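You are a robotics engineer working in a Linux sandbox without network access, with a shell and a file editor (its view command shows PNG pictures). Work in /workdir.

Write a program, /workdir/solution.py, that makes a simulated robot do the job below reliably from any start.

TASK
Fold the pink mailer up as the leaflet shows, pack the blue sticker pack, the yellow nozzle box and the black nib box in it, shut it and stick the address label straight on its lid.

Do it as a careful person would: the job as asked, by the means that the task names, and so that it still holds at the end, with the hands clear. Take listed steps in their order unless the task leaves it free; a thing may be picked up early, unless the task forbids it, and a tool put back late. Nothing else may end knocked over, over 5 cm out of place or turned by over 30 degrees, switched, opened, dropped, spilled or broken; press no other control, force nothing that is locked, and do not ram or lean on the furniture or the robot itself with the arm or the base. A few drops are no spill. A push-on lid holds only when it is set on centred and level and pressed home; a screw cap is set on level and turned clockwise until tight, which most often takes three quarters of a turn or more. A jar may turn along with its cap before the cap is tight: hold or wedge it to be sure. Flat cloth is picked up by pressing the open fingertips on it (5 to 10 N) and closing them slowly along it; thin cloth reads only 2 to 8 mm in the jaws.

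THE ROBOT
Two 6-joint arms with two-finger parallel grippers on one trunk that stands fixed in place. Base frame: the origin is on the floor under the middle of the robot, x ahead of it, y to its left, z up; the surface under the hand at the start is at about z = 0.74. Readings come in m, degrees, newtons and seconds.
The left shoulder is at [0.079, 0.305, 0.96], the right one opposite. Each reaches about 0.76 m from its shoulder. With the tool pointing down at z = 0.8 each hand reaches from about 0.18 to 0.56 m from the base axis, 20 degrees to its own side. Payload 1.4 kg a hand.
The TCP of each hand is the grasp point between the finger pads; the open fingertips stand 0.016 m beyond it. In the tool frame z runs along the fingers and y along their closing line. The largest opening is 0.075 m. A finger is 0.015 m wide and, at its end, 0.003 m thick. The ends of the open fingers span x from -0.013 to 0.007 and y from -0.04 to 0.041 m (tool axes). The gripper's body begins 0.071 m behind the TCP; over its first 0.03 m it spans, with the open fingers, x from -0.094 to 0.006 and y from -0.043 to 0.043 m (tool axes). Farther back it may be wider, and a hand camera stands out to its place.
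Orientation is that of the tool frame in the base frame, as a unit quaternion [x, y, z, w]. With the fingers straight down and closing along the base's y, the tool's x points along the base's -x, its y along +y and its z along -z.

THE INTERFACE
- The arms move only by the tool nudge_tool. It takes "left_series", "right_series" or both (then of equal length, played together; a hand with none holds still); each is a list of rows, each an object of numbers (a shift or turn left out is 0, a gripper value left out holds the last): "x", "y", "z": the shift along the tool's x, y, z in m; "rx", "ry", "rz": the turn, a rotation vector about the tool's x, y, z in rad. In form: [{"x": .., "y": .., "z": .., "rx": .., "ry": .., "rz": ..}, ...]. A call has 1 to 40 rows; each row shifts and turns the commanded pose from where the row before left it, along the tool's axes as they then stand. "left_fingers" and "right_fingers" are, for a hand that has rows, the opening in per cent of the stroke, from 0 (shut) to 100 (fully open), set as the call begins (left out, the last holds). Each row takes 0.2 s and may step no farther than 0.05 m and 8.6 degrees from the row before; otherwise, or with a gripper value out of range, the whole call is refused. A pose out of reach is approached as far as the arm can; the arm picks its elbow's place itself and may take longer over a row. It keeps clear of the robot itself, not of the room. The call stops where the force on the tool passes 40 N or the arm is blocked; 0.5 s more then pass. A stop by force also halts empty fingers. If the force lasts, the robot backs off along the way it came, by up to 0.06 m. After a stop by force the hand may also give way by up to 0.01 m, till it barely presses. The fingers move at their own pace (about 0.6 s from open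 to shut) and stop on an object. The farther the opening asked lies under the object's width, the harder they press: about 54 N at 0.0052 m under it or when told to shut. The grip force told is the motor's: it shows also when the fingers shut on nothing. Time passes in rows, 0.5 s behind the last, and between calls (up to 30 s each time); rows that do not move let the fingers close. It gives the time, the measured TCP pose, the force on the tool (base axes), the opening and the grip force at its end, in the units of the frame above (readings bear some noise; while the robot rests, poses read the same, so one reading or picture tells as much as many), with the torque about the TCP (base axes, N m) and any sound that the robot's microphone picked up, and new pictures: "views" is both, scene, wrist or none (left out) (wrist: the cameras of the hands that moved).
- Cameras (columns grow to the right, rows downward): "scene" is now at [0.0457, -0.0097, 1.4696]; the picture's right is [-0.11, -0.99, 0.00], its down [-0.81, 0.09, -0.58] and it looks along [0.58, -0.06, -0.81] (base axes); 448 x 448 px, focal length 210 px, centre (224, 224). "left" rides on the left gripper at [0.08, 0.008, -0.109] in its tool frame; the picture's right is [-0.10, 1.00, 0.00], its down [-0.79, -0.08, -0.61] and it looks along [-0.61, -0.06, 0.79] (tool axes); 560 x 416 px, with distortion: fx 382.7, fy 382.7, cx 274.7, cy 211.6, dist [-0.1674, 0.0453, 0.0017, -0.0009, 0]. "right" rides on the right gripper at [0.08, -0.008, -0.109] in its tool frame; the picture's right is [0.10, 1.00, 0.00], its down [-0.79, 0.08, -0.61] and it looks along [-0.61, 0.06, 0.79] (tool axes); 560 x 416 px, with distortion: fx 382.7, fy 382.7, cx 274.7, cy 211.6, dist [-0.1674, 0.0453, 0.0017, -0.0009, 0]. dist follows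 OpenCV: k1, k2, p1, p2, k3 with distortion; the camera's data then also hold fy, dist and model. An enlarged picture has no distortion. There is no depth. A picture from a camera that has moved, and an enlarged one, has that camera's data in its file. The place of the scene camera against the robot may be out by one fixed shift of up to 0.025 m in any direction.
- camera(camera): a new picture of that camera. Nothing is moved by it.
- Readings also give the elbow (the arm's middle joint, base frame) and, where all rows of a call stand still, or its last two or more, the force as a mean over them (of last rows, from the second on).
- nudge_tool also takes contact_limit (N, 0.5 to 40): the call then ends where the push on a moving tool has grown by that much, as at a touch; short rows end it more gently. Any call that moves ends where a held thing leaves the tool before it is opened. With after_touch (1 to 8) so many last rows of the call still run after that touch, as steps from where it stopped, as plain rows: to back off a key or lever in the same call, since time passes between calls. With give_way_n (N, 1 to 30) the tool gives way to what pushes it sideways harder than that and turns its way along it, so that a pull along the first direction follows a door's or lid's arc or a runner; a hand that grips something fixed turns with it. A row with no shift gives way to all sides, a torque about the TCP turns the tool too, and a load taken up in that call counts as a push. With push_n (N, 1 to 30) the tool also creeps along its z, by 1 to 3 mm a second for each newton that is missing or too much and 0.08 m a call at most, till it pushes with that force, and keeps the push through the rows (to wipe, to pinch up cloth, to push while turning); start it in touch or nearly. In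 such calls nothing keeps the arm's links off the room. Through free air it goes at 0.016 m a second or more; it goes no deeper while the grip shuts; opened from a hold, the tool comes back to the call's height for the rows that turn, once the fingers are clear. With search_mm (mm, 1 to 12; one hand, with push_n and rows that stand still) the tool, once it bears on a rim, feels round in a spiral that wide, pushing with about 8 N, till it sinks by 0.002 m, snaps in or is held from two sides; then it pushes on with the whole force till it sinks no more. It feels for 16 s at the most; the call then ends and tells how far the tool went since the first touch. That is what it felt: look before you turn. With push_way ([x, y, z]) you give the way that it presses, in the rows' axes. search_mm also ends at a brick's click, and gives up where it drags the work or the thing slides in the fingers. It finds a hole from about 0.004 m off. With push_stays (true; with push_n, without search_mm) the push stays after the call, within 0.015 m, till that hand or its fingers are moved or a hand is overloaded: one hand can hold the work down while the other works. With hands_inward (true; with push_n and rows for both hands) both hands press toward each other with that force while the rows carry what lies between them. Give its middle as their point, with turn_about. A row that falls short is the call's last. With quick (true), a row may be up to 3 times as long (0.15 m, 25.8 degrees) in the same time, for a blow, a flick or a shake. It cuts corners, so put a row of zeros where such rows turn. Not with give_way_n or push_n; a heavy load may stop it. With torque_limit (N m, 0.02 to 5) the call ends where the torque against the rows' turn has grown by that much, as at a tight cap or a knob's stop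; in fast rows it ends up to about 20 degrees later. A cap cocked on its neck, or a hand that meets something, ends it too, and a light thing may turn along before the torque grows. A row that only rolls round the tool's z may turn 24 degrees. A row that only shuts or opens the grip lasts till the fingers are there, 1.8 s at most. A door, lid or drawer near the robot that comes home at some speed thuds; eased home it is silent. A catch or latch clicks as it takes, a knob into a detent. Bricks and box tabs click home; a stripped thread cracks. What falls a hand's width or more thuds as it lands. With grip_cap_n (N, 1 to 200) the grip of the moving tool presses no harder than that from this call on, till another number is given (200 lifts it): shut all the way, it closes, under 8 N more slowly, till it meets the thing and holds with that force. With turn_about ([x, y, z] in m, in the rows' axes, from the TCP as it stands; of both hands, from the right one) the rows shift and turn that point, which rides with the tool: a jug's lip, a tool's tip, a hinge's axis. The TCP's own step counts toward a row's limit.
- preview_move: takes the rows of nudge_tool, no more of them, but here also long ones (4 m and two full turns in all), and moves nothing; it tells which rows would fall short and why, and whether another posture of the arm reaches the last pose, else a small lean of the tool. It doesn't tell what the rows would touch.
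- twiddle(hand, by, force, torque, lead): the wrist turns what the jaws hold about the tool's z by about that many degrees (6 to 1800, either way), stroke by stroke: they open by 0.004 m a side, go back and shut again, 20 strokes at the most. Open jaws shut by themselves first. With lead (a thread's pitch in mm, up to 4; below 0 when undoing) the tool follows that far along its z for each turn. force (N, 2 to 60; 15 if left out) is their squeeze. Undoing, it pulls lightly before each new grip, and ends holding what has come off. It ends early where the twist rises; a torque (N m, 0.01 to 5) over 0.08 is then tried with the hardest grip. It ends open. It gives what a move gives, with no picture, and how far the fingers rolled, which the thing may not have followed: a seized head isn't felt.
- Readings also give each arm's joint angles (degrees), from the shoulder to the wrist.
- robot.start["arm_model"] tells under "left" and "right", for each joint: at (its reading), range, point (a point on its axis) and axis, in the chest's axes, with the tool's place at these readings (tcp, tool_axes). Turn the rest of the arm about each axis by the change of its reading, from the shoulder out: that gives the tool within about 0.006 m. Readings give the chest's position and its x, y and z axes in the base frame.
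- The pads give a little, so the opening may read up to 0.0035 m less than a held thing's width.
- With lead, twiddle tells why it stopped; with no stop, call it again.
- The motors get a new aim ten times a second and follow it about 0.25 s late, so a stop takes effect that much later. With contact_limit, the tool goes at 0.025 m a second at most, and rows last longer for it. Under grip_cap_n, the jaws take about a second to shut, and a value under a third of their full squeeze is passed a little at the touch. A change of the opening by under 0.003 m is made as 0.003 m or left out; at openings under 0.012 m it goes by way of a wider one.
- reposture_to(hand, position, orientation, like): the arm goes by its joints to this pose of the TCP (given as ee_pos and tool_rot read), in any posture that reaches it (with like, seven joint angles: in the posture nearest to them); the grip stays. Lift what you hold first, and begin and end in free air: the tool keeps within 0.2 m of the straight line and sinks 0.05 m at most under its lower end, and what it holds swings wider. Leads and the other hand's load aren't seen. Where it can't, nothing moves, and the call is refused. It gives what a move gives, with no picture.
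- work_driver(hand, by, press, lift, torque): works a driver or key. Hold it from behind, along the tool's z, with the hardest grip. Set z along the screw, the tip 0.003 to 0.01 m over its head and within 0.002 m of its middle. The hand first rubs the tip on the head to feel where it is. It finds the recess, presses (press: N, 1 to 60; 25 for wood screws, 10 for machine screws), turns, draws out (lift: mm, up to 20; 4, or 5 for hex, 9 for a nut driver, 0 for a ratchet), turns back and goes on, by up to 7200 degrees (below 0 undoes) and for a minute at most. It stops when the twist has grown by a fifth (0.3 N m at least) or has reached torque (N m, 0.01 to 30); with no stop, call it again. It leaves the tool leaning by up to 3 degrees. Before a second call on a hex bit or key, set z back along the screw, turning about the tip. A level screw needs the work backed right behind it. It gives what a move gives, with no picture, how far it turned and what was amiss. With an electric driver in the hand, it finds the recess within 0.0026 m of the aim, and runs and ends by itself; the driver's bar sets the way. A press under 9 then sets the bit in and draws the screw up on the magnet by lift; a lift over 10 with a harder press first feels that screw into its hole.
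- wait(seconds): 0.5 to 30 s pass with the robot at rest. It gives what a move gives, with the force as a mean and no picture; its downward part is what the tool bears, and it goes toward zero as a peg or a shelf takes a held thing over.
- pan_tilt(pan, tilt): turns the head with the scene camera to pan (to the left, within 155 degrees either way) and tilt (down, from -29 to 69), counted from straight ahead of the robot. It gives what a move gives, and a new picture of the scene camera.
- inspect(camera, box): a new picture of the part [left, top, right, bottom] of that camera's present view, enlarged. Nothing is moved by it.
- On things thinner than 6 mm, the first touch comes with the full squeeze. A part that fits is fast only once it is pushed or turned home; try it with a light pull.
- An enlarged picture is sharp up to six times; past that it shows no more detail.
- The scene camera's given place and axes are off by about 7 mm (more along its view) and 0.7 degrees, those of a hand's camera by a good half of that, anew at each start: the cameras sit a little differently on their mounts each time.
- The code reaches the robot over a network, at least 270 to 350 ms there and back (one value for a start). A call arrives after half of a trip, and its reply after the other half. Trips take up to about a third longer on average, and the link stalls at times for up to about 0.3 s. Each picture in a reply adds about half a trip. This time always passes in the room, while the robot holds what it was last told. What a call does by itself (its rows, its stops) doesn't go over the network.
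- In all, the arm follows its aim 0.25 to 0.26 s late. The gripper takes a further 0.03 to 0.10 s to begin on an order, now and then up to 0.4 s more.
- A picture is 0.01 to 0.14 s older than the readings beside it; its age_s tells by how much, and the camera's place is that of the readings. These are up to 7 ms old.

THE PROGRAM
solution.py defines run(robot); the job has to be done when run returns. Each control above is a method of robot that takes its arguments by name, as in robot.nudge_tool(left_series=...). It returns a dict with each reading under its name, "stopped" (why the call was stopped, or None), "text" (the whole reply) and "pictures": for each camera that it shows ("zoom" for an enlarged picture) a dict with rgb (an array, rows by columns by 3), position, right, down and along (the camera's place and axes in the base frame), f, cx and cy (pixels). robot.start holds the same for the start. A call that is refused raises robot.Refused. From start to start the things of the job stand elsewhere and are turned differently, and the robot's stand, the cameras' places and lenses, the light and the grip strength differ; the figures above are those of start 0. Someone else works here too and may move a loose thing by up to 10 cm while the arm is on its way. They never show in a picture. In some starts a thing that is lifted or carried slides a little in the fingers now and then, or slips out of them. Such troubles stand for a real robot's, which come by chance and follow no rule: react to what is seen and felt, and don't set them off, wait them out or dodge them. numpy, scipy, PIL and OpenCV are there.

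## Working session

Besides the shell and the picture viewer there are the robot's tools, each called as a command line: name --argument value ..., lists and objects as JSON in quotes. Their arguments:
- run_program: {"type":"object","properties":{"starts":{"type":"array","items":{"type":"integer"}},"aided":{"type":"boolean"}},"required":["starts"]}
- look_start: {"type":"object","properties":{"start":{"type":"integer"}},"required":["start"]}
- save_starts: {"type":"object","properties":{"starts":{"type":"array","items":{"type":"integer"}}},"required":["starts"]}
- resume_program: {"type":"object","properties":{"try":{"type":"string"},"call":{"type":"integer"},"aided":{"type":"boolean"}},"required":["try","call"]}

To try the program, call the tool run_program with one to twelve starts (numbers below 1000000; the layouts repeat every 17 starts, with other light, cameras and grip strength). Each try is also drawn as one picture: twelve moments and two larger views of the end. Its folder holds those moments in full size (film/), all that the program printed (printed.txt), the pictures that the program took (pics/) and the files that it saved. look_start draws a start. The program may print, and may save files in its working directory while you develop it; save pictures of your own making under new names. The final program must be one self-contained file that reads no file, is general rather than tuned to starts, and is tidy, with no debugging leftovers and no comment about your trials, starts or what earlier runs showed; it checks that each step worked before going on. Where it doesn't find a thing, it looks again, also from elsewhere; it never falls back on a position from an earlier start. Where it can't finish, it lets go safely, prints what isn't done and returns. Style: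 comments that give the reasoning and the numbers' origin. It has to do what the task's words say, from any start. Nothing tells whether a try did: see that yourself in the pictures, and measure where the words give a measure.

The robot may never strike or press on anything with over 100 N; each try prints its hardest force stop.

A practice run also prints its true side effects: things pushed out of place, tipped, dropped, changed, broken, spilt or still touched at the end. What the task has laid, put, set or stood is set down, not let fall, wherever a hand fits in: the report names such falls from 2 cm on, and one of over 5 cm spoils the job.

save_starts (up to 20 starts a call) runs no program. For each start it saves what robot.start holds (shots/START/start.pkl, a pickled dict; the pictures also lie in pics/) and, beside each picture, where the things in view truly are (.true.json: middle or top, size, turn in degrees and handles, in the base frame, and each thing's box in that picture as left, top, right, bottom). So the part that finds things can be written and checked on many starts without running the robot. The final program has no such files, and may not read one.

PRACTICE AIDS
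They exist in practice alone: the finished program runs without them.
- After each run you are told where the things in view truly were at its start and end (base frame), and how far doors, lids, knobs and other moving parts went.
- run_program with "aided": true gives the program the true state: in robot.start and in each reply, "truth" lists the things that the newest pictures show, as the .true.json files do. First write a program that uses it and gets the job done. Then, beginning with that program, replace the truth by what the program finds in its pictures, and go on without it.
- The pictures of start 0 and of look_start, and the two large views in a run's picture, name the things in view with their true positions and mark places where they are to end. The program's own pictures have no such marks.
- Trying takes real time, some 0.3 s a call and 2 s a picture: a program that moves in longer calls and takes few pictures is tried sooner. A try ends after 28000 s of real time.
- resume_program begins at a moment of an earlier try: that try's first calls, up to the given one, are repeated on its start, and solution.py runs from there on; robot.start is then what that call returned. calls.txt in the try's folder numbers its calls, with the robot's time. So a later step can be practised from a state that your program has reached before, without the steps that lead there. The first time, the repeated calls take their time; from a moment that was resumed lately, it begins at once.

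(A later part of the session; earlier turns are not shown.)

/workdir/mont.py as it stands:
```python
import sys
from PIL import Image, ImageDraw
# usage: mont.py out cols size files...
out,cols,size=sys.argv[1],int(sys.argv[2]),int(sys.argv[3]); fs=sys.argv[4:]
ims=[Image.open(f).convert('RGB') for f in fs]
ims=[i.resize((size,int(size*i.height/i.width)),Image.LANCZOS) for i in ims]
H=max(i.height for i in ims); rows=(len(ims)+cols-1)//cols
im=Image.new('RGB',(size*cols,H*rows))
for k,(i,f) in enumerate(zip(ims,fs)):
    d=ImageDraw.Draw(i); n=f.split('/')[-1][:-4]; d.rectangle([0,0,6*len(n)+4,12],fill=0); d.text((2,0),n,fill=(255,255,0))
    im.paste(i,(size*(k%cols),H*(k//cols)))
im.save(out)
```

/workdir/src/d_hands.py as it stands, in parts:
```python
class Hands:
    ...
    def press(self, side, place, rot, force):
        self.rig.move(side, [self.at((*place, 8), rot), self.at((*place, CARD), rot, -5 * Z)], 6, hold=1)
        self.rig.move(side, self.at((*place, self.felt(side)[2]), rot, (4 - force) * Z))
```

```bash
cd /workdir; awk '/== drag/{f=1} /== fearR/{f=0} f' runs/036_start9/log.txt | cut -c1-140; for s in 9 0; do echo "=== $s"; awk '/== sides/{f=1} f' runs/036_start$s/log.txt | cut -c1-150; done
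```

```text
== drag: call 14 t=41
[16] press r(-1,-102,2.1)F(-1,-1,14)g75 
[17] shut r(-1,-100,1.9)F(1,-3,14)g62  |-0,-3 y0 t0
[18] 35 r(1,-68,2.0)F(0,-2,19)g59 fW=35 |-0,-2 y0 t0
[20] rest fW=12 |-0,-2 y0 t0
[21] hop 
[23] hold l(1,25,-1.0)F(0,1,20)g0 
[26] 45 r(72,-114,37.7)F(-0,-7,-2)g64 l(-0,22,-2.5)F(0,4,20)g0 fW=41
[27] 78 r(69,-73,58.2)F(-1,-6,1)g63 l(-0,22,-2.5)F(-1,3,20)g0 fW=81
[28] 128 r(69,-32,42.6)F(-1,-8,2)g63 l(-0,22,-2.5)F(1,3,20)g0 fW=131
[29] flat r(69,-27,37.7)F(1,-4,8)g63 l(-0,22,-2.5)F(-0,4,20)g0 Lfe=-6 Rfe=-6 fW=138
[30] rest r(70,-89,97.7)F(-1,0,-3)g63 Lfe=-1 Rfe=-1 fW=81
== front: call 32 t=92
[34] wall held r(69,-64,50.3)F(-0,2,1)g3 fW=89 |-1,2 y0 t0
[35] swept l(-70,-50,41.0)F(-1,3,2)g52 r(69,-63,50.3)F(-0,1,1)g3 Lfe=164 |2,4 y-1 t0
[36] clamped l(-64,-60,41.5)F(0,1,2)g7 r(69,-64,50.3)F(-0,0,-0)g3 Lfe=172 |1,2 y-1 t0
[39] ear l(-64,-62,98.6)F(0,-0,-1)g52 Lfe=95 fW=81 |1,2 y-1 t0
== fearL: call 40 t=112
[42] wall held l(-68,-63,50.7)F(-0,1,1)g3 Lfe=93 fW=89
[43] swept r(69,-48,39.7)F(0,4,-1)g53 l(-68,-60,50.8)F(0,1,0)g3 Rfe=163 |-2,6 y0 t0
[44] clamped r(66,-60,40.5)F(2,-4,-1)g8 l(-68,-62,50.8)F(-1,1,2)g3 Rfe=172 |-1,4 y-1 t0
[47] ear r(66,-60,98.0)F(0,-0,-1)g52 Rfe=94 fW=81 |0,3 y-1 t0
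=== 9
== sides: call 111 t=273
[114] ear held r(99,99,37.5)F(1,-3,0)g2 Rbe=90
[115] swung r(99,73,52.9)F(-1,2,2)g2 Lo=36 bW=32
[117] ear held l(-99,76,54.7)F(-1,-1,1)g2 Lbe=90
[120] swung l(-99,53,55.2)F(3,1,3)g2  |-1,-2 y0 t0
[122] ear held r(100,55,55.5)F(1,-3,1)g2  |-1,-2 y0 t0
[125] swung r(99,29,42.7)F(-1,4,1)g2 bW=92 |-1,3 y0 t0
[126] held r(100,25,39.0)F(-1,-1,10)g2  |-1,2 y-1 t0
== back: call 127 t=302
[128] ready l(-230,-21,79.8)F(0,-0,2)g70 r(101,25,39.0)F(-2,1,9)g2 
[129] up l(-80,-20,111.8)F(-2,-2,2)g70 r(101,24,39.0)F(-1,-0,10)g2 Li=29 Lo=83 Lt=21
[130] L l(-53,-18,80.7)F(-2,1,2)g70 r(101,24,39.0)F(-1,0,11)g2 Li=63 Lo=88 Lt=30
[132] 35 l(-102,-18,31.6)F(-1,-1,1)g62 r(101,25,39.0)F(-1,1,11)g2 Li=79
[133] 24 l(-101,-18,32.0)F(-0,2,3)g46 r(101,25,39.1)F(-1,1,11)g2 Li=102 Lt=29
  !! 134 stopped in row 4 (left hand): the held thing left the tool; the commanded pose is now the measured one
[135] 12 l(-102,-18,30.1)F(-2,-2,4)g25 r(100,25,38.5)F(1,1,13)g3 Lfe=90 Li=124 Lo=90 Lt=34
[136] 0 l(-99,-18,30.1)F(-1,-3,6)g17 r(100,25,38.5)F(1,1,13)g3 Lt=44
[137] squeezed l(-102,-18,29.5)F(-1,-2,1)g10 r(100,25,38.5)F(1,-0,14)g3 Lt=55
[140] (15, 18, 0) l(-97,-18,26.2)F(-1,-2,18)g9 r(100,25,38.4)F(-1,0,13)g3 Li=120 Lt=60
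[142] (200, 0, 0) l(-97,-18,26.4)F(-1,-3,15)g9 r(100,25,38.4)F(1,-0,13)g3 
[144] (200, 0, -6) l(-96,-18,26.6)F(-10,-4,15)g9 r(100,25,38.3)F(-0,1,13)g3 
[147] (24, 18, 0) l(-99,-21,28.6)F(-2,-4,29)g9 r(100,25,38.3)F(-1,2,12)g3 
[150] (9, 18, 6) l(-97,-22,25.6)F(0,-3,13)g13 r(100,25,38.3)F(1,1,14)g3 Lt=57
== rollL: call 153 t=355
[154] let go l(-98,-22,25.8)F(2,0,6)g12 r(111,-8,16.4)F(0,-1,2)g40 Ro=16 |-1,-2 y-1 t0
[155] ready r(230,-23,73.2)F(-1,-1,2)g69 l(-100,-22,25.0)F(-0,-1,6)g10 Lt=60 Ri=22 Ro=24 Rt=4 bW=86 |-1,-1 y-1 t4
[156] up r(81,-22,109.9)F(2,-2,2)g69 l(-100,-22,25.0)F(-2,-3,5)g9 Ri=36 Ro=90 Rt=11 |-1,-1 y-1 t5
[157] L r(53,-23,78.9)F(1,2,1)g70 l(-101,-22,24.6)F(-2,-2,3)g10 Rbe=98 Ri=78 Rt=22 |-4,0 y0 t2
[159] 35 r(102,-23,27.1)F(0,1,0)g62 l(-101,-22,24.5)F(-3,-2,5)g10 Rbe=96 Ri=97 Rt=20 |-4,0 y0 t2
[160] 24 r(102,-24,26.6)F(-0,2,1)g46 l(-101,-22,24.5)F(-1,-2,4)g10 Rbe=91 Rfe=89 Ri=120 Ro=88 |-4,0 y0 t2
[161] 12 r(101,-23,27.5)F(-4,3,-1)g27 l(-101,-22,24.5)F(-1,-2,4)g10 Ri=130 Ro=90 Rt=29 |-4,0 y0 t2
[162] 0 r(100,-22,26.7)F(-3,3,2)g15 l(-101,-22,24.6)F(-1,-2,4)g10 Ri=125 Rt=48 |-5,1 y0 t2
[163] squeezed r(102,-23,25.9)F(-2,1,1)g9 l(-101,-22,24.5)F(0,-1,4)g10 Ri=121 Rt=59 |-4,0 y0 t2
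[166] (15, 18, 0) r(98,-32,18.6)F(-1,0,4)g8 l(-99,-24,24.4)F(2,-0,4)g12 Ri=119 Rt=60 |-1,-5 y-1 t0
[168] (200, 0, 0) r(97,-33,16.9)F(-0,1,16)g8 l(-99,-24,24.3)F(2,0,4)g12  |-2,-5 y-1 t0
[170] (200, 0, -6) r(94,-32,16.5)F(11,-1,19)g9 l(-102,-24,23.9)F(2,1,5)g11  |-4,-4 y-1 t0
[173] (24, 18, 0) r(98,-42,18.3)F(-2,1,3)g9 l(-99,-24,23.7)F(-1,-4,3)g10  |-1,-5 y-1 t2
[176] (9, 18, 6) r(100,-51,19.8)F(-4,1,1)g17 l(-96,-27,23.5)F(4,-3,2)g10 Rbe=90 Rt=54 |4,-10 y-2 t3
== rollR: call 181 t=412
=== 0
== sides: call 134 t=353
[137] ear held r(103,101,38.8)F(-0,1,2)g2 Rbe=91 Ro=40 |4,0 y0 t0
[138] swung r(103,75,54.6)F(-3,2,5)g2 bW=33 |4,0 y0 t0
[140] ear held l(-100,77,50.5)F(1,-0,0)g2 Lbe=90 |3,0 y0 t0
[143] swung l(-99,55,53.3)F(3,3,4)g2  |2,1 y0 t0
[145] ear held r(103,52,53.5)F(0,-3,0)g2  |4,1 y0 t0
[148] swung r(102,27,39.5)F(-1,1,6)g2 bW=92 |3,2 y1 t0
[149] held r(101,23,36.1)F(2,0,12)g2  |3,1 y1 t0
== back: call 150 t=383
[151] ready l(-230,-20,73.4)F(0,-0,2)g70 r(99,20,36.2)F(-0,1,10)g2 
[152] up l(-80,-19,109.1)F(-1,-1,1)g70 r(99,20,36.2)F(0,0,10)g2 
[153] L l(-56,-19,75.3)F(-3,-2,3)g70 r(99,20,36.2)F(1,0,10)g2 
[155] 35 l(-107,-19,25.6)F(-0,0,-1)g61 r(99,20,36.2)F(-0,1,11)g2 
[156] 24 l(-107,-19,25.7)F(-0,-1,-1)g46 r(99,20,36.2)F(-1,0,11)g2 
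[157] 12 l(-107,-19,25.5)F(-0,0,2)g28 r(99,20,36.2)F(1,0,11)g2 
[158] 0 l(-107,-19,25.4)F(-1,-1,-1)g15 r(99,20,36.2)F(0,2,11)g2 
[159] squeezed l(-106,-19,25.4)F(-0,-0,0)g2 r(99,20,36.2)F(0,1,11)g2 Lfe=90
[162] (15, 18, 0) l(-101,-12,24.5)F(-1,-1,17)g2 r(99,20,36.1)F(0,3,10)g2 
[164] (200, 0, 0) l(-102,-11,24.1)F(-1,-4,21)g2 r(99,20,36.1)F(-1,2,10)g2 
[166] (200, 0, -6) l(-101,-12,23.8)F(-7,-7,23)g4 r(99,20,36.0)F(0,2,10)g2 
[169] (24, 18, 0) l(-102,-6,25.8)F(-0,-2,23)g3 r(99,20,36.0)F(-0,2,11)g2 
[172] (9, 18, 6) l(-103,-3,22.0)F(3,3,8)g6 r(99,20,36.2)F(-1,1,11)g2 Lbe=87 Lfe=88
== rollL: call 175 t=434
[176] let go l(-104,-3,22.8)F(3,-0,0)g5 r(107,11,27.6)F(-1,2,3)g40 Lbe=93 Lfe=94 Rbe=89 Rfe=98 Ro=30 |-7,-10 y-5 t0
[177] ready r(234,-21,76.2)F(-0,-0,3)g70 l(-105,-4,22.5)F(-1,-2,2)g4 Lo=2 Ri=16 Rt=5 fW=92 |-7,-9 y-5 t3
[178] up r(82,-20,109.9)F(1,-0,4)g70 l(-105,-4,22.5)F(-0,0,3)g4 Rfe=97 Ri=21 Ro=89 Rt=9 Rw=-2 |-7,-8 y-5 t3
[179] L r(56,-18,80.1)F(2,-1,6)g70 l(-108,-5,22.3)F(-2,-2,2)g4 Lo=1 Rbe=92 Ri=41 Ro=90 Rt=48 |-14,-8 y-4 t0
[181] 35 r(100,-15,34.4)F(-0,1,2)g62 l(-108,-5,22.5)F(-1,-2,4)g4 Ri=44 Rt=60 |-14,-8 y-4 t0
[182] 24 r(101,-16,32.3)F(-0,1,4)g48 l(-108,-5,22.5)F(-0,-1,3)g4 Ri=64 Rt=72 |-14,-8 y-4 t0
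[183] 12 r(100,-17,30.8)F(0,-2,1)g28 l(-108,-5,22.3)F(-0,-1,3)g4 Rbe=90 Rfe=90 Ri=88 Ro=89 Rt=78 |-12,-8 y-4 t0
[184] 0 r(94,-15,30.6)F(-1,1,4)g16 l(-106,-5,22.5)F(-0,-2,2)g4 Lfe=93 Ri=94 |-9,-6 y-3 t0
[185] squeezed r(94,-15,30.6)F(-1,-1,4)g16 l(-106,-5,22.5)F(-0,-1,2)g4 Rt=76 |-9,-6 y-3 t0
  !! 188 heard: click, click
[188] (15, 18, 0) r(93,-17,26.7)F(3,-4,28)g9 l(-106,-5,22.3)F(1,-0,2)g4 Ri=101 Rt=80 |-9,-6 y-2 t0
== rollR: call 193 t=469
```

```bash
cd /workdir; awk '/== drag/{f=1} /== front/{f=0} f' runs/036_start0/log.txt | cut -c1-130; grep '!!' runs/036_start0/log.txt | cut -c1-90 | tail -8; for s in 17 31; do echo "=== $s"; awk '/== drag/{f=1} f' runs/036_start$s/log.txt | cut -c1-150; done; ls runs/036_start17/v_* | tr '\n' ' '
```

```text
== drag: call 13 t=40
[15] press l(-0,-102,1.4)F(3,0,21)g75 
[16] shut l(0,-101,1.3)F(2,-1,19)g66  |0,-2 y0 t0
[17] 35 l(6,-55,-9.0)F(4,6,7)g13 fW=7 |2,-6 y0 t0
[19] rest  |0,-2 y0 t0
[21] press l(-2,-103,1.2)F(1,-2,23)g74 
[22] shut l(-2,-103,1.1)F(3,-2,22)g68  |0,-2 y0 t0
[23] 35 l(4,-57,-7.7)F(3,5,6)g22 fW=12 |1,-5 y0 t0
[25] rest  |1,-6 y0 t0
[27] press l(-0,-102,1.0)F(0,-3,22)g74 
[28] shut l(-0,-102,0.9)F(1,-2,23)g71 
[29] 35 l(-1,-66,1.7)F(-1,-3,20)g66 fW=47
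[31] rest fW=19
[32] hop 
[34] hold r(0,24,0.4)F(1,2,20)g0 
[37] 45 l(-70,-112,38.3)F(-1,-9,-1)g64 r(1,20,-0.8)F(2,3,19)g0 fW=48
[38] 78 l(-71,-74,57.7)F(-1,-6,-1)g64 r(1,20,-0.8)F(3,4,20)g0 fW=84
[39] 128 l(-71,-33,43.9)F(-2,-8,2)g64 r(1,20,-0.8)F(1,4,20)g0 fW=131
[40] flat l(-71,-29,39.2)F(-1,-7,7)g64 r(1,20,-0.8)F(2,4,21)g0 Lfe=-5 Rfe=-5 fW=138
[41] rest l(-70,-90,98.1)F(-0,1,-1)g64 Lfe=-1 Rfe=-1 fW=80
  !! 96 stopped in row 6 (left hand): the force on the tool passed its limit at 45 N 
  !! 100 stopped in row 4 (left hand): the force on the tool passed its limit at 44 N 
  !! 104 stopped in row 3 (left hand): the force on the tool passed its limit at 43 N 
  !! 107 stopped in row 3 (left hand): the force on the tool passed its limit at 40 N 
  !! 108 stopped in row 10 (left hand): the force on the tool passed its limit at 43 N 
  !! 114 stopped in row 5 (left hand): the force on the tool passed its limit at 40 N 
  !! 188 heard: click, click
=== 17
== drag: call 14 t=40
label [438.3 334.8   0. ] -13.178810717150071 1.1788107171500712
[19] touch l(-397,34,60.9)F(0,-2,1)g40 
   label touch [ 0.  0. 77.] 0.0 0 [0.815, 0.82] {}
[22] lift l(-397,39,75.9)F(-0,-0,-1)g40 
   label lift [ 0.4  3.1 85. ] 0.0 0 [0.815, 0.834] {}
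[27] shut l(-397,45,81.4)F(0,3,-0)g0 
   label shut [ 0.7  6.3 88. ] 0.0 0 [0.815, 0.84] {}
[30] peel l(-395,52,120.2)F(-0,-0,-2)g0 
   label peel [ -0.8   3.9 107. ] 0.0 45 [0.815, 0.879] {}
[33] free l(-392,61,174.8)F(-1,-1,-1)g0 
   label free [  0.7   6.3 155. ] 0.0 59 [0.857, 0.934] {}
[36] over l(-2,3,95.6)F(-0,-1,1)g0 
   label over [-3.8 14.1 71. ] 0.0 59 [0.772, 0.85] {}
[39] land l(-1,3,63.7)F(-0,-1,1)g0 
   label land [-2.7 16.  41. ] 0.0 57 [0.743, 0.818] {}
[42] laid l(-1,-25,12.9)F(-3,-4,9)g0  |1,-2 y1 t0
   label laid [-2.9  3.1 15. ] 1.0 1 [0.743, 0.768] {}
[48] open l(-2,-14,9.8)F(2,6,11)g42  |1,-4 y1 t0
   label open [-3.1 -4.9  3. ] 0.0 0 [0.743, 0.744] {}
[51] off l(-2,-54,50.1)F(1,-0,-1)g42  |1,-23 y0 t0
   label off [ -3.4 -23.9   3. ] 0.0 0 [0.743, 0.744] {}
[56] done l(-1,-37,109.0)F(6,4,-1)g30  |1,-23 y0 t0
   label done [ -3.4 -23.9   3. ] 0.0 0 [0.743, 0.744] {}
== label: call 59 t=109
=== 31
== drag: call 14 t=41
label [482.3 404.4   0. ] -27.881875323869835 15.881875323869835
[19] touch l(-428,70,58.2)F(-1,-5,1)g40 
   label touch [ 0.  0. 75.] 0.0 0 [0.814, 0.816] {}
[22] lift l(-424,80,75.9)F(-2,4,-3)g40 
   label lift [-0.9  4.  86. ] 0.0 0 [0.815, 0.837] {}
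[27] shut l(-422,88,81.7)F(1,0,2)g0 
   label shut [-4.5  6.7 89. ] 9.0 7 [0.815, 0.844] {}
[30] peel l(-417,92,119.4)F(-0,0,-2)g0 
   label peel [ -3.2   4.  108. ] 11.0 44 [0.815, 0.882] {}
[33] free l(-413,101,174.7)F(-0,-1,-1)g0 
   label free [ -0.    4.5 155. ] 10.0 59 [0.854, 0.937] {}
[36] over l(-1,2,97.9)F(-2,-1,2)g0 
   label over [-4. 13. 75.] 10.0 59 [0.774, 0.856] {}
[39] land l(-1,2,63.9)F(0,-0,1)g0 
   label land [-5. 15. 43.] 10.0 56 [0.743, 0.823] {}
[42] laid l(-2,-26,12.1)F(1,1,6)g0 
   label laid [-12.   2.  17.] 10.0 5 [0.743, 0.771] {}
[48] open l(-6,-18,10.5)F(0,6,12)g42  |-0,-2 y0 t0
   label open [-11.  -7.   3.] 14.0 0 [0.743, 0.744] {}
[51] off l(-1,-55,49.6)F(-0,0,-2)g42  |3,-20 y0 t0
   label off [ -8. -24.   3.] 14.0 0 [0.743, 0.744] {}
[56] done l(-2,-38,109.2)F(-1,-0,-1)g30  |3,-20 y0 t0
   label done [ -8. -24.   3.] 14.0 0 [0.743, 0.744] {}
== label: call 59 t=110
runs/036_start17/v_01_touch.png runs/036_start17/v_02_touch.png runs/036_start17/v_03_lift.png runs/036_start17/v_04_lift.png runs/036_start17/v_05_shut.png runs/036_start17/v_06_shut.png runs/036_start17/v_07_peel.png runs/036_start17/v_08_peel.png runs/036_start17/v_09_free.png runs/036_start17/v_10_free.png runs/036_start17/v_11_over.png runs/036_start17/v_12_over.png runs/036_start17/v_13_land.png runs/036_start17/v_14_land.png runs/036_start17/v_15_laid.png runs/036_start17/v_16_laid.png runs/036_start17/v_17_open.png runs/036_start17/v_18_open.png runs/036_start17/v_19_off.png runs/036_start17/v_20_off.png runs/036_start17/v_21_done.png runs/036_start17/v_22_done.png runs/036_start17/v_23_label.png runs/036_start17/v_24_end.png 
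```

```bash
cd /workdir
awk '/== bearR/{f=1} /== sides/{f=0} f' runs/036_start0/log.txt | head -14 | cut -c1-130; d=runs/036_start17; python3 mont.py pics/m.png 4 330 $d/v_03* $d/v_05* $d/v_09* $d/v_15* $d/v_17* $d/v_22* runs/036_start31/v_09* runs/036_start0/v_*end.png
```

```text
== bearR: call 91 t=246
[92] hop  |-2,1 y0 t0
[94] hold r(15,-10,4.7)F(0,1,16)g0  |-2,1 y0 t0
  !! 96 stopped in row 6 (left hand): the force on the tool passed its limit at 45 N 
[96] touch l(-225,-1,20.3)F(4,-2,16)g63  |-3,1 y0 t0
[97] 22 l(-227,-3,25.6)F(-1,2,-1)g64 r(15,-10,3.9)F(-0,1,19)g0  |-3,1 y0 t0
  !! 100 stopped in row 4 (left hand): the force on the tool passed its limit at 44 N 
[100] touch l(-224,-3,23.7)F(4,-2,15)g63  |-4,2 y0 t0
[101] 22 l(-229,1,32.3)F(0,1,-2)g64 r(13,-10,3.4)F(0,0,16)g0  |-4,2 y0 t0
  !! 104 stopped in row 3 (left hand): the force on the tool passed its limit at 43 N 
[104] touch l(-225,-2,21.7)F(4,-1,16)g63  |-6,2 y0 t0
[105] 22 l(-224,1,30.7)F(0,1,-2)g64 r(12,-10,3.5)F(-1,-0,17)g0  |-6,2 y0 t0
  !! 107 stopped in row 3 (left hand): the force on the tool passed its limit at 40 N 
  !! 108 stopped in row 10 (left hand): the force on the tool passed its limit at 43 N 
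```

View /workdir/pics/m.png

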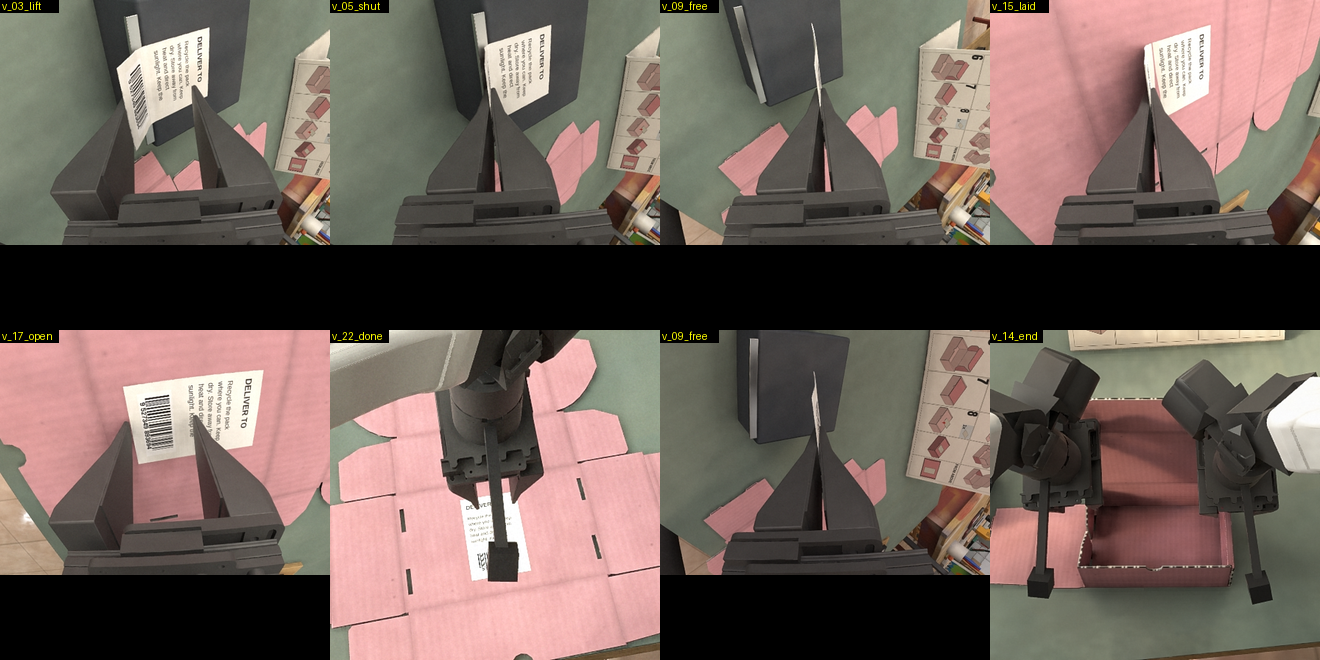

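```bash
cd /workdir
sed -n 1,135p src/c_eyes.py; python3 - <<'E'
import pickle,json,cv2,numpy as np
ims=[]
for n in range(17):
    for cam in ('right','scene'):
        s=pickle.load(open(f'/workdir/shots/{n}/start.pkl','rb')); b=[t for t in json.load(open(f'/workdir/shots/{n}/pics/000_{cam}.true.json'))['things'] if t['name']=='order goods board']
        if b and 'box' in b[0]:
            x0,y0,x1,y1=b[0]['box']; im=s['pictures'][cam]['rgb'][max(0,y0-5):y1+5,max(0,x0-5):x1+5]
            if im.size and (cam=='scene' or min(im.shape[:2])>110): ims.append(cv2.resize(im,(200,150),interpolation=cv2.INTER_CUBIC))
ims=ims[:24]; ims+=[ims[0]*0]*(-len(ims)%6)
cv2.imwrite('/workdir/pics/m.png',np.vstack([np.hstack(ims[i:i+6]) for i in range(0,len(ims),6)])[:,:,::-1])
E
```

```text
# Pinkness is about 0.2 on the card, 0 on anything grey and -0.09 on the green table.
PINK, GREEN = 0.08, -0.03


class View:
    """A picture and the camera that took it. `rot` holds the picture's right, down and along."""

    def __init__(self, picture):
        self.lens = [picture["f"], picture.get("fy", picture["f"])], [picture["cx"] - 0.5, picture["cy"] - 0.5]
        self.dist = picture.get("dist", np.zeros(5))
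        self.place = 1000 * np.array(picture["position"]) - TABLE
        self.rot = spin(unspin(np.column_stack([picture[key] for key in ("right", "down", "along")])))
        self.rgb = cv2.GaussianBlur(picture["rgb"].astype(np.float32), (0, 0), 0.8)
        self.light = self.rgb.sum(2) + 30
        # The cameras squeeze highlights, which bleaches sunlit card; the logarithm undoes that.
        red, green, blue = -np.log(1 - self.rgb.transpose(2, 0, 1) / 262)
        self.pink = (red + blue - 2 * green) / (red + green + blue + 0.2)

    def shift_by(self, motion, pivot):
        """Correct the camera's place by a shift and a rotation vector about `pivot`."""
        rot = spin(motion[3:])
        self.place, self.rot = pivot + rot @ (self.place - pivot) + motion[:3], rot @ self.rot

    def project(self, points):
        """Pixels of world points, and whether they lie in the picture."""
        seen = (points - self.place) @ self.rot
        depth = np.maximum(seen[..., 2], 1.0)
        x, y = seen[..., 0] / depth, seen[..., 1] / depth
        k1, k2, p1, p2 = self.dist[:4]
        square = np.minimum(x * x + y * y, 2.0)
        radial = 1 + k1 * square + k2 * square * square
        pixels = np.stack([x * radial + 2 * p1 * x * y + p2 * (square + 2 * x * x),
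                           y * radial + 2 * p2 * x * y + p1 * (square + 2 * y * y)], -1) * self.lens[0] + self.lens[1]
        return pixels, (depth > 20) & (pixels > 4).all(-1) & (pixels < np.array(self.light.shape[::-1]) - 5).all(-1)

    @staticmethod
    def sample(image, pixels):
        return map_coordinates(image, [pixels[..., 1], pixels[..., 0]], order=1, mode="nearest")

    def plan(self, image, height, corner, size, scale):
        """`image` drawn on the level plane at `height`; rows run along x, columns along y, from `corner`."""
        x, y = np.meshgrid(*(c + np.arange(0, s, scale) for c, s in zip(corner, size)), indexing="ij")
        pixels, seen = self.project(np.stack([x, y, np.full(x.shape, height)], -1))
        pixels = np.where(seen[..., None], pixels, -9).astype(np.float32)
        return cv2.remap(image, pixels, None, cv2.INTER_LINEAR)


def edge_table(step=5.0):
    """Points along each panel's outline: panel, place, outward normal and the crease it lies on."""
    table = []
    for key, (_, _, _, outline) in PANELS.items():
        creases = {k: p[1:3] for k, p in PANELS.items() if p[0] and key in (k, p[0])}
        for a, b in zip(outline, np.roll(outline, -1, 0)):
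            length = np.linalg.norm(b - a)
            on = [k for k, (point, axis) in creases.items()
                  if max(np.linalg.norm(cross(p - point, axis)) for p in (a, b)) < 2]
            for t in np.arange(step / 2, length - 2, step):
                point = a + (b - a) * t / length
                if not (key == "front" and abs(point[0]) < 13):     # the thumb notch
                    table.append((key, point, cross((b - a) / length, Z), on[0] if on else None))
    return table


EDGES = edge_table()


def lineage(key):
    """The creases between the floor and a panel."""
    return [key] + lineage(PANELS[key][0]) if PANELS[key][0] else []


class Mailer:
    """The mailer as it stands: its frame and the angles of its creases."""

    def __init__(self, box, angles):
        self.box, self.angles = box, dict(angles)
        self.placed = {key: (box.rot @ rot, box.world(shift)) for key, (rot, shift) in fold(angles).items()}

    def hits(self, eye, points):
        """For the ray from `eye` through each point: how far away it first meets the card, in mm."""
        rays = (points - eye) / np.linalg.norm(points - eye, axis=-1, keepdims=True)
        nearest = np.full(len(points), np.inf)
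        for key, (rot, shift) in self.placed.items():
            start, ways, outline = (eye - shift) @ rot, rays @ rot, PANELS[key][3]
            reach = (CARD * (start[2] > 0) - start[2]) / np.where(abs(ways[:, 2]) < 1e-6, 1e-6, ways[:, 2])
            spots = start + reach[:, None] * ways
            inside = (cross(np.roll(outline, -1, 0) - outline, spots[:, None] - outline)[..., 2] >= 0).all(1)
            nearest = np.where(inside & (reach > 0), np.minimum(nearest, reach), nearest)
        return nearest

    def edges(self, view):
        """The edges that `view` sees: panels, places, pixels, outward normals, whether card lies behind."""
        keys, points, outward = [], [], []
        for key, point, normal, crease in EDGES:
            if crease is None or abs(self.angles.get(crease, 0)) > 30:
                rot, shift = self.placed[key]
                facing = (view.place - shift) @ rot[:, 2] > 0
                keys.append(key)
                points.append(rot @ (point + CARD * facing * Z) + shift)
                outward.append((rot @ normal, rot @ cross(Z, normal)))
        points, outward = np.array(points), np.array(outward)
        pixels, seen = view.project(points)
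        across, along = (view.project(points + outward[:, i])[0] - pixels for i in (0, 1))
        normals = along[:, ::-1] * [1, -1] / (np.linalg.norm(along, axis=1, keepdims=True) + 1e-9)
        slant = (across * normals).sum(1)
        normals *= np.sign(slant)[:, None]
        distance = np.linalg.norm(points - view.place, axis=1)
        # A panel seen nearly edge-on shows its cut edge instead of a face.
        seen &= abs(slant) > 0.2 * view.lens[0][0] / distance
        seen &= self.hits(view.place, points - 2 * outward[:, 0]) > distance - 8
        backed = np.isfinite(self.hits(view.place, points + 6 * outward[:, 0]))
        return [k for k, s in zip(keys, seen) if s], points[seen], pixels[seen], normals[seen], backed[seen]


def edge_offsets(view, pixels, normals, backed, reach):
    """How many pixels outside the expected edge the card ends, and where such an edge was found."""
    steps = np.arange(-reach - 5, reach + 5.1, 0.5)
    line = pixels[:, None] + normals[:, None] * steps[:, None]
    pink, light, red = (view.sample(image, line) for image in (view.pink, view.light, view.rgb[..., 0]))

    def at(profile, shift):
        return profile[:, 10 + 2 * shift:len(steps) - 10 + 2 * shift]
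    drop = (at(red, -1) - at(red, 1)) / (at(red, -3) + 20)
    # The hands are grey and dark: their outline in front of the card is no edge of the card.
    open_table = (at(pink, 5) < GREEN) | ((at(pink, 5) < PINK / 2) & (at(light, 5) > 0.6 * at(light, -3)))
    strength = (at(pink, -3) > PINK) * np.where(backed[:, None], abs(drop) * (at(pink, 3) > PINK), drop * open_table)
    best = (strength * (1 - 0.5 * abs(at(steps[None], 0)) / reach)).argmax(1).clip(1, strength.shape[1] - 2)
    before, peak, after = (strength[np.arange(len(best)), best + i] for i in (-1, 0, 1))
    fine = (0.25 * (after - before) / np.maximum(2 * peak - before - after, 1e-3)).clip(-0.5, 0.5)
    return steps[best + 10] + fine, peak > 0.05


def fit_mailer(mailer, views, slack, box_slack=0.0, creases=None, reach=(8, 5, 3, 2, 2), backed_too=True):
```

View /workdir/pics/m.png

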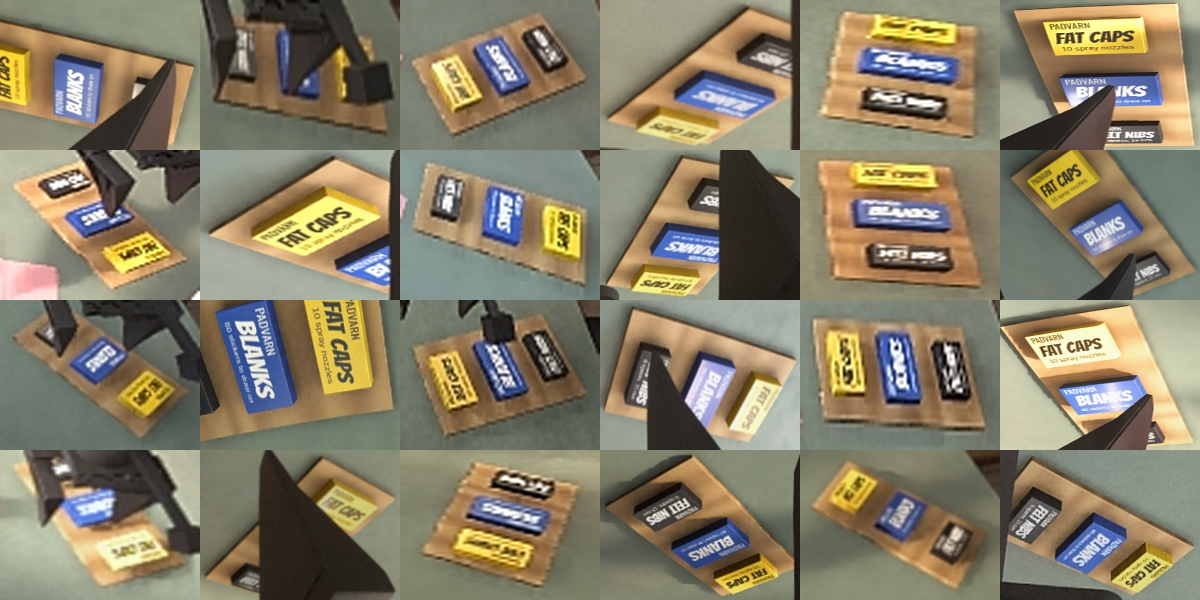

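```bash
cd /workdir && ls && wc -l src/* dev/x1.py dev/dbg.py
```

```text
__pycache__
b.sh
dev
geo.py
last.sh
mk.sh
mont.py
pics
res.py
runs
shots
solution.py
src
start0
state
  274 src/a_motion.py
   55 src/b_mailer.py
  330 src/c_eyes.py
   38 src/d_hands.py
   57 src/e_seeing.py
  272 src/f_fold.py
   63 dev/x1.py
  116 dev/dbg.py
 1205 total
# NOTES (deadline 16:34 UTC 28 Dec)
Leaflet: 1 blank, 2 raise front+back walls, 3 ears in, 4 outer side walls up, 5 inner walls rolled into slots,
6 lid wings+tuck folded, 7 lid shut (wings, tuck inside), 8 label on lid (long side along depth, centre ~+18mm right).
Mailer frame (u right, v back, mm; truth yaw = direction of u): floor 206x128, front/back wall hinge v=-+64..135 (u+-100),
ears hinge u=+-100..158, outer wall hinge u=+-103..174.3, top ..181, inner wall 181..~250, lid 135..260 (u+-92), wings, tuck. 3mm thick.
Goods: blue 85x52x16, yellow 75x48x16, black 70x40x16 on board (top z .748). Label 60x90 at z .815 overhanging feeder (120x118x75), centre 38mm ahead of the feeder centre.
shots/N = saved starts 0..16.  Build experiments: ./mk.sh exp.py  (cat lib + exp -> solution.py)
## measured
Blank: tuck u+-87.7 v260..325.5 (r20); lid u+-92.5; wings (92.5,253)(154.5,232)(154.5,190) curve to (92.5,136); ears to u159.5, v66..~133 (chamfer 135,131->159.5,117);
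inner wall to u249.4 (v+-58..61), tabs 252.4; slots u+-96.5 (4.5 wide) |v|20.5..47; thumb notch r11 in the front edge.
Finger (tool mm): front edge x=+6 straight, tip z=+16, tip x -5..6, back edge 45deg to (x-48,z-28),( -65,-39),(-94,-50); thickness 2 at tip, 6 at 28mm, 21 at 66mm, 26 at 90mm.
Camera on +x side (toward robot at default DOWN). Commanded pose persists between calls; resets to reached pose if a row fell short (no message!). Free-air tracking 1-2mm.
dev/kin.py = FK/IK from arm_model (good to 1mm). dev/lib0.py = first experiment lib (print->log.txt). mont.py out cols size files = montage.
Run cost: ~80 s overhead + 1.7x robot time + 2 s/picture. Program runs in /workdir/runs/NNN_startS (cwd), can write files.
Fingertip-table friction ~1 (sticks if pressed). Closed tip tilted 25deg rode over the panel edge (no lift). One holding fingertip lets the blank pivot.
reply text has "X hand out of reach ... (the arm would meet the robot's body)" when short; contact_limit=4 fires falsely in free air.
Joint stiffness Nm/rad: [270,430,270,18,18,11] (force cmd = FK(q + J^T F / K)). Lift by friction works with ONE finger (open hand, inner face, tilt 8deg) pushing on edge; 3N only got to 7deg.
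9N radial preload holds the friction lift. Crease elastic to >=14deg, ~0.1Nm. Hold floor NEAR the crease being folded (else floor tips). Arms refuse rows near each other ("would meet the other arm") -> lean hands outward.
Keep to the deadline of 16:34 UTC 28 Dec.
```

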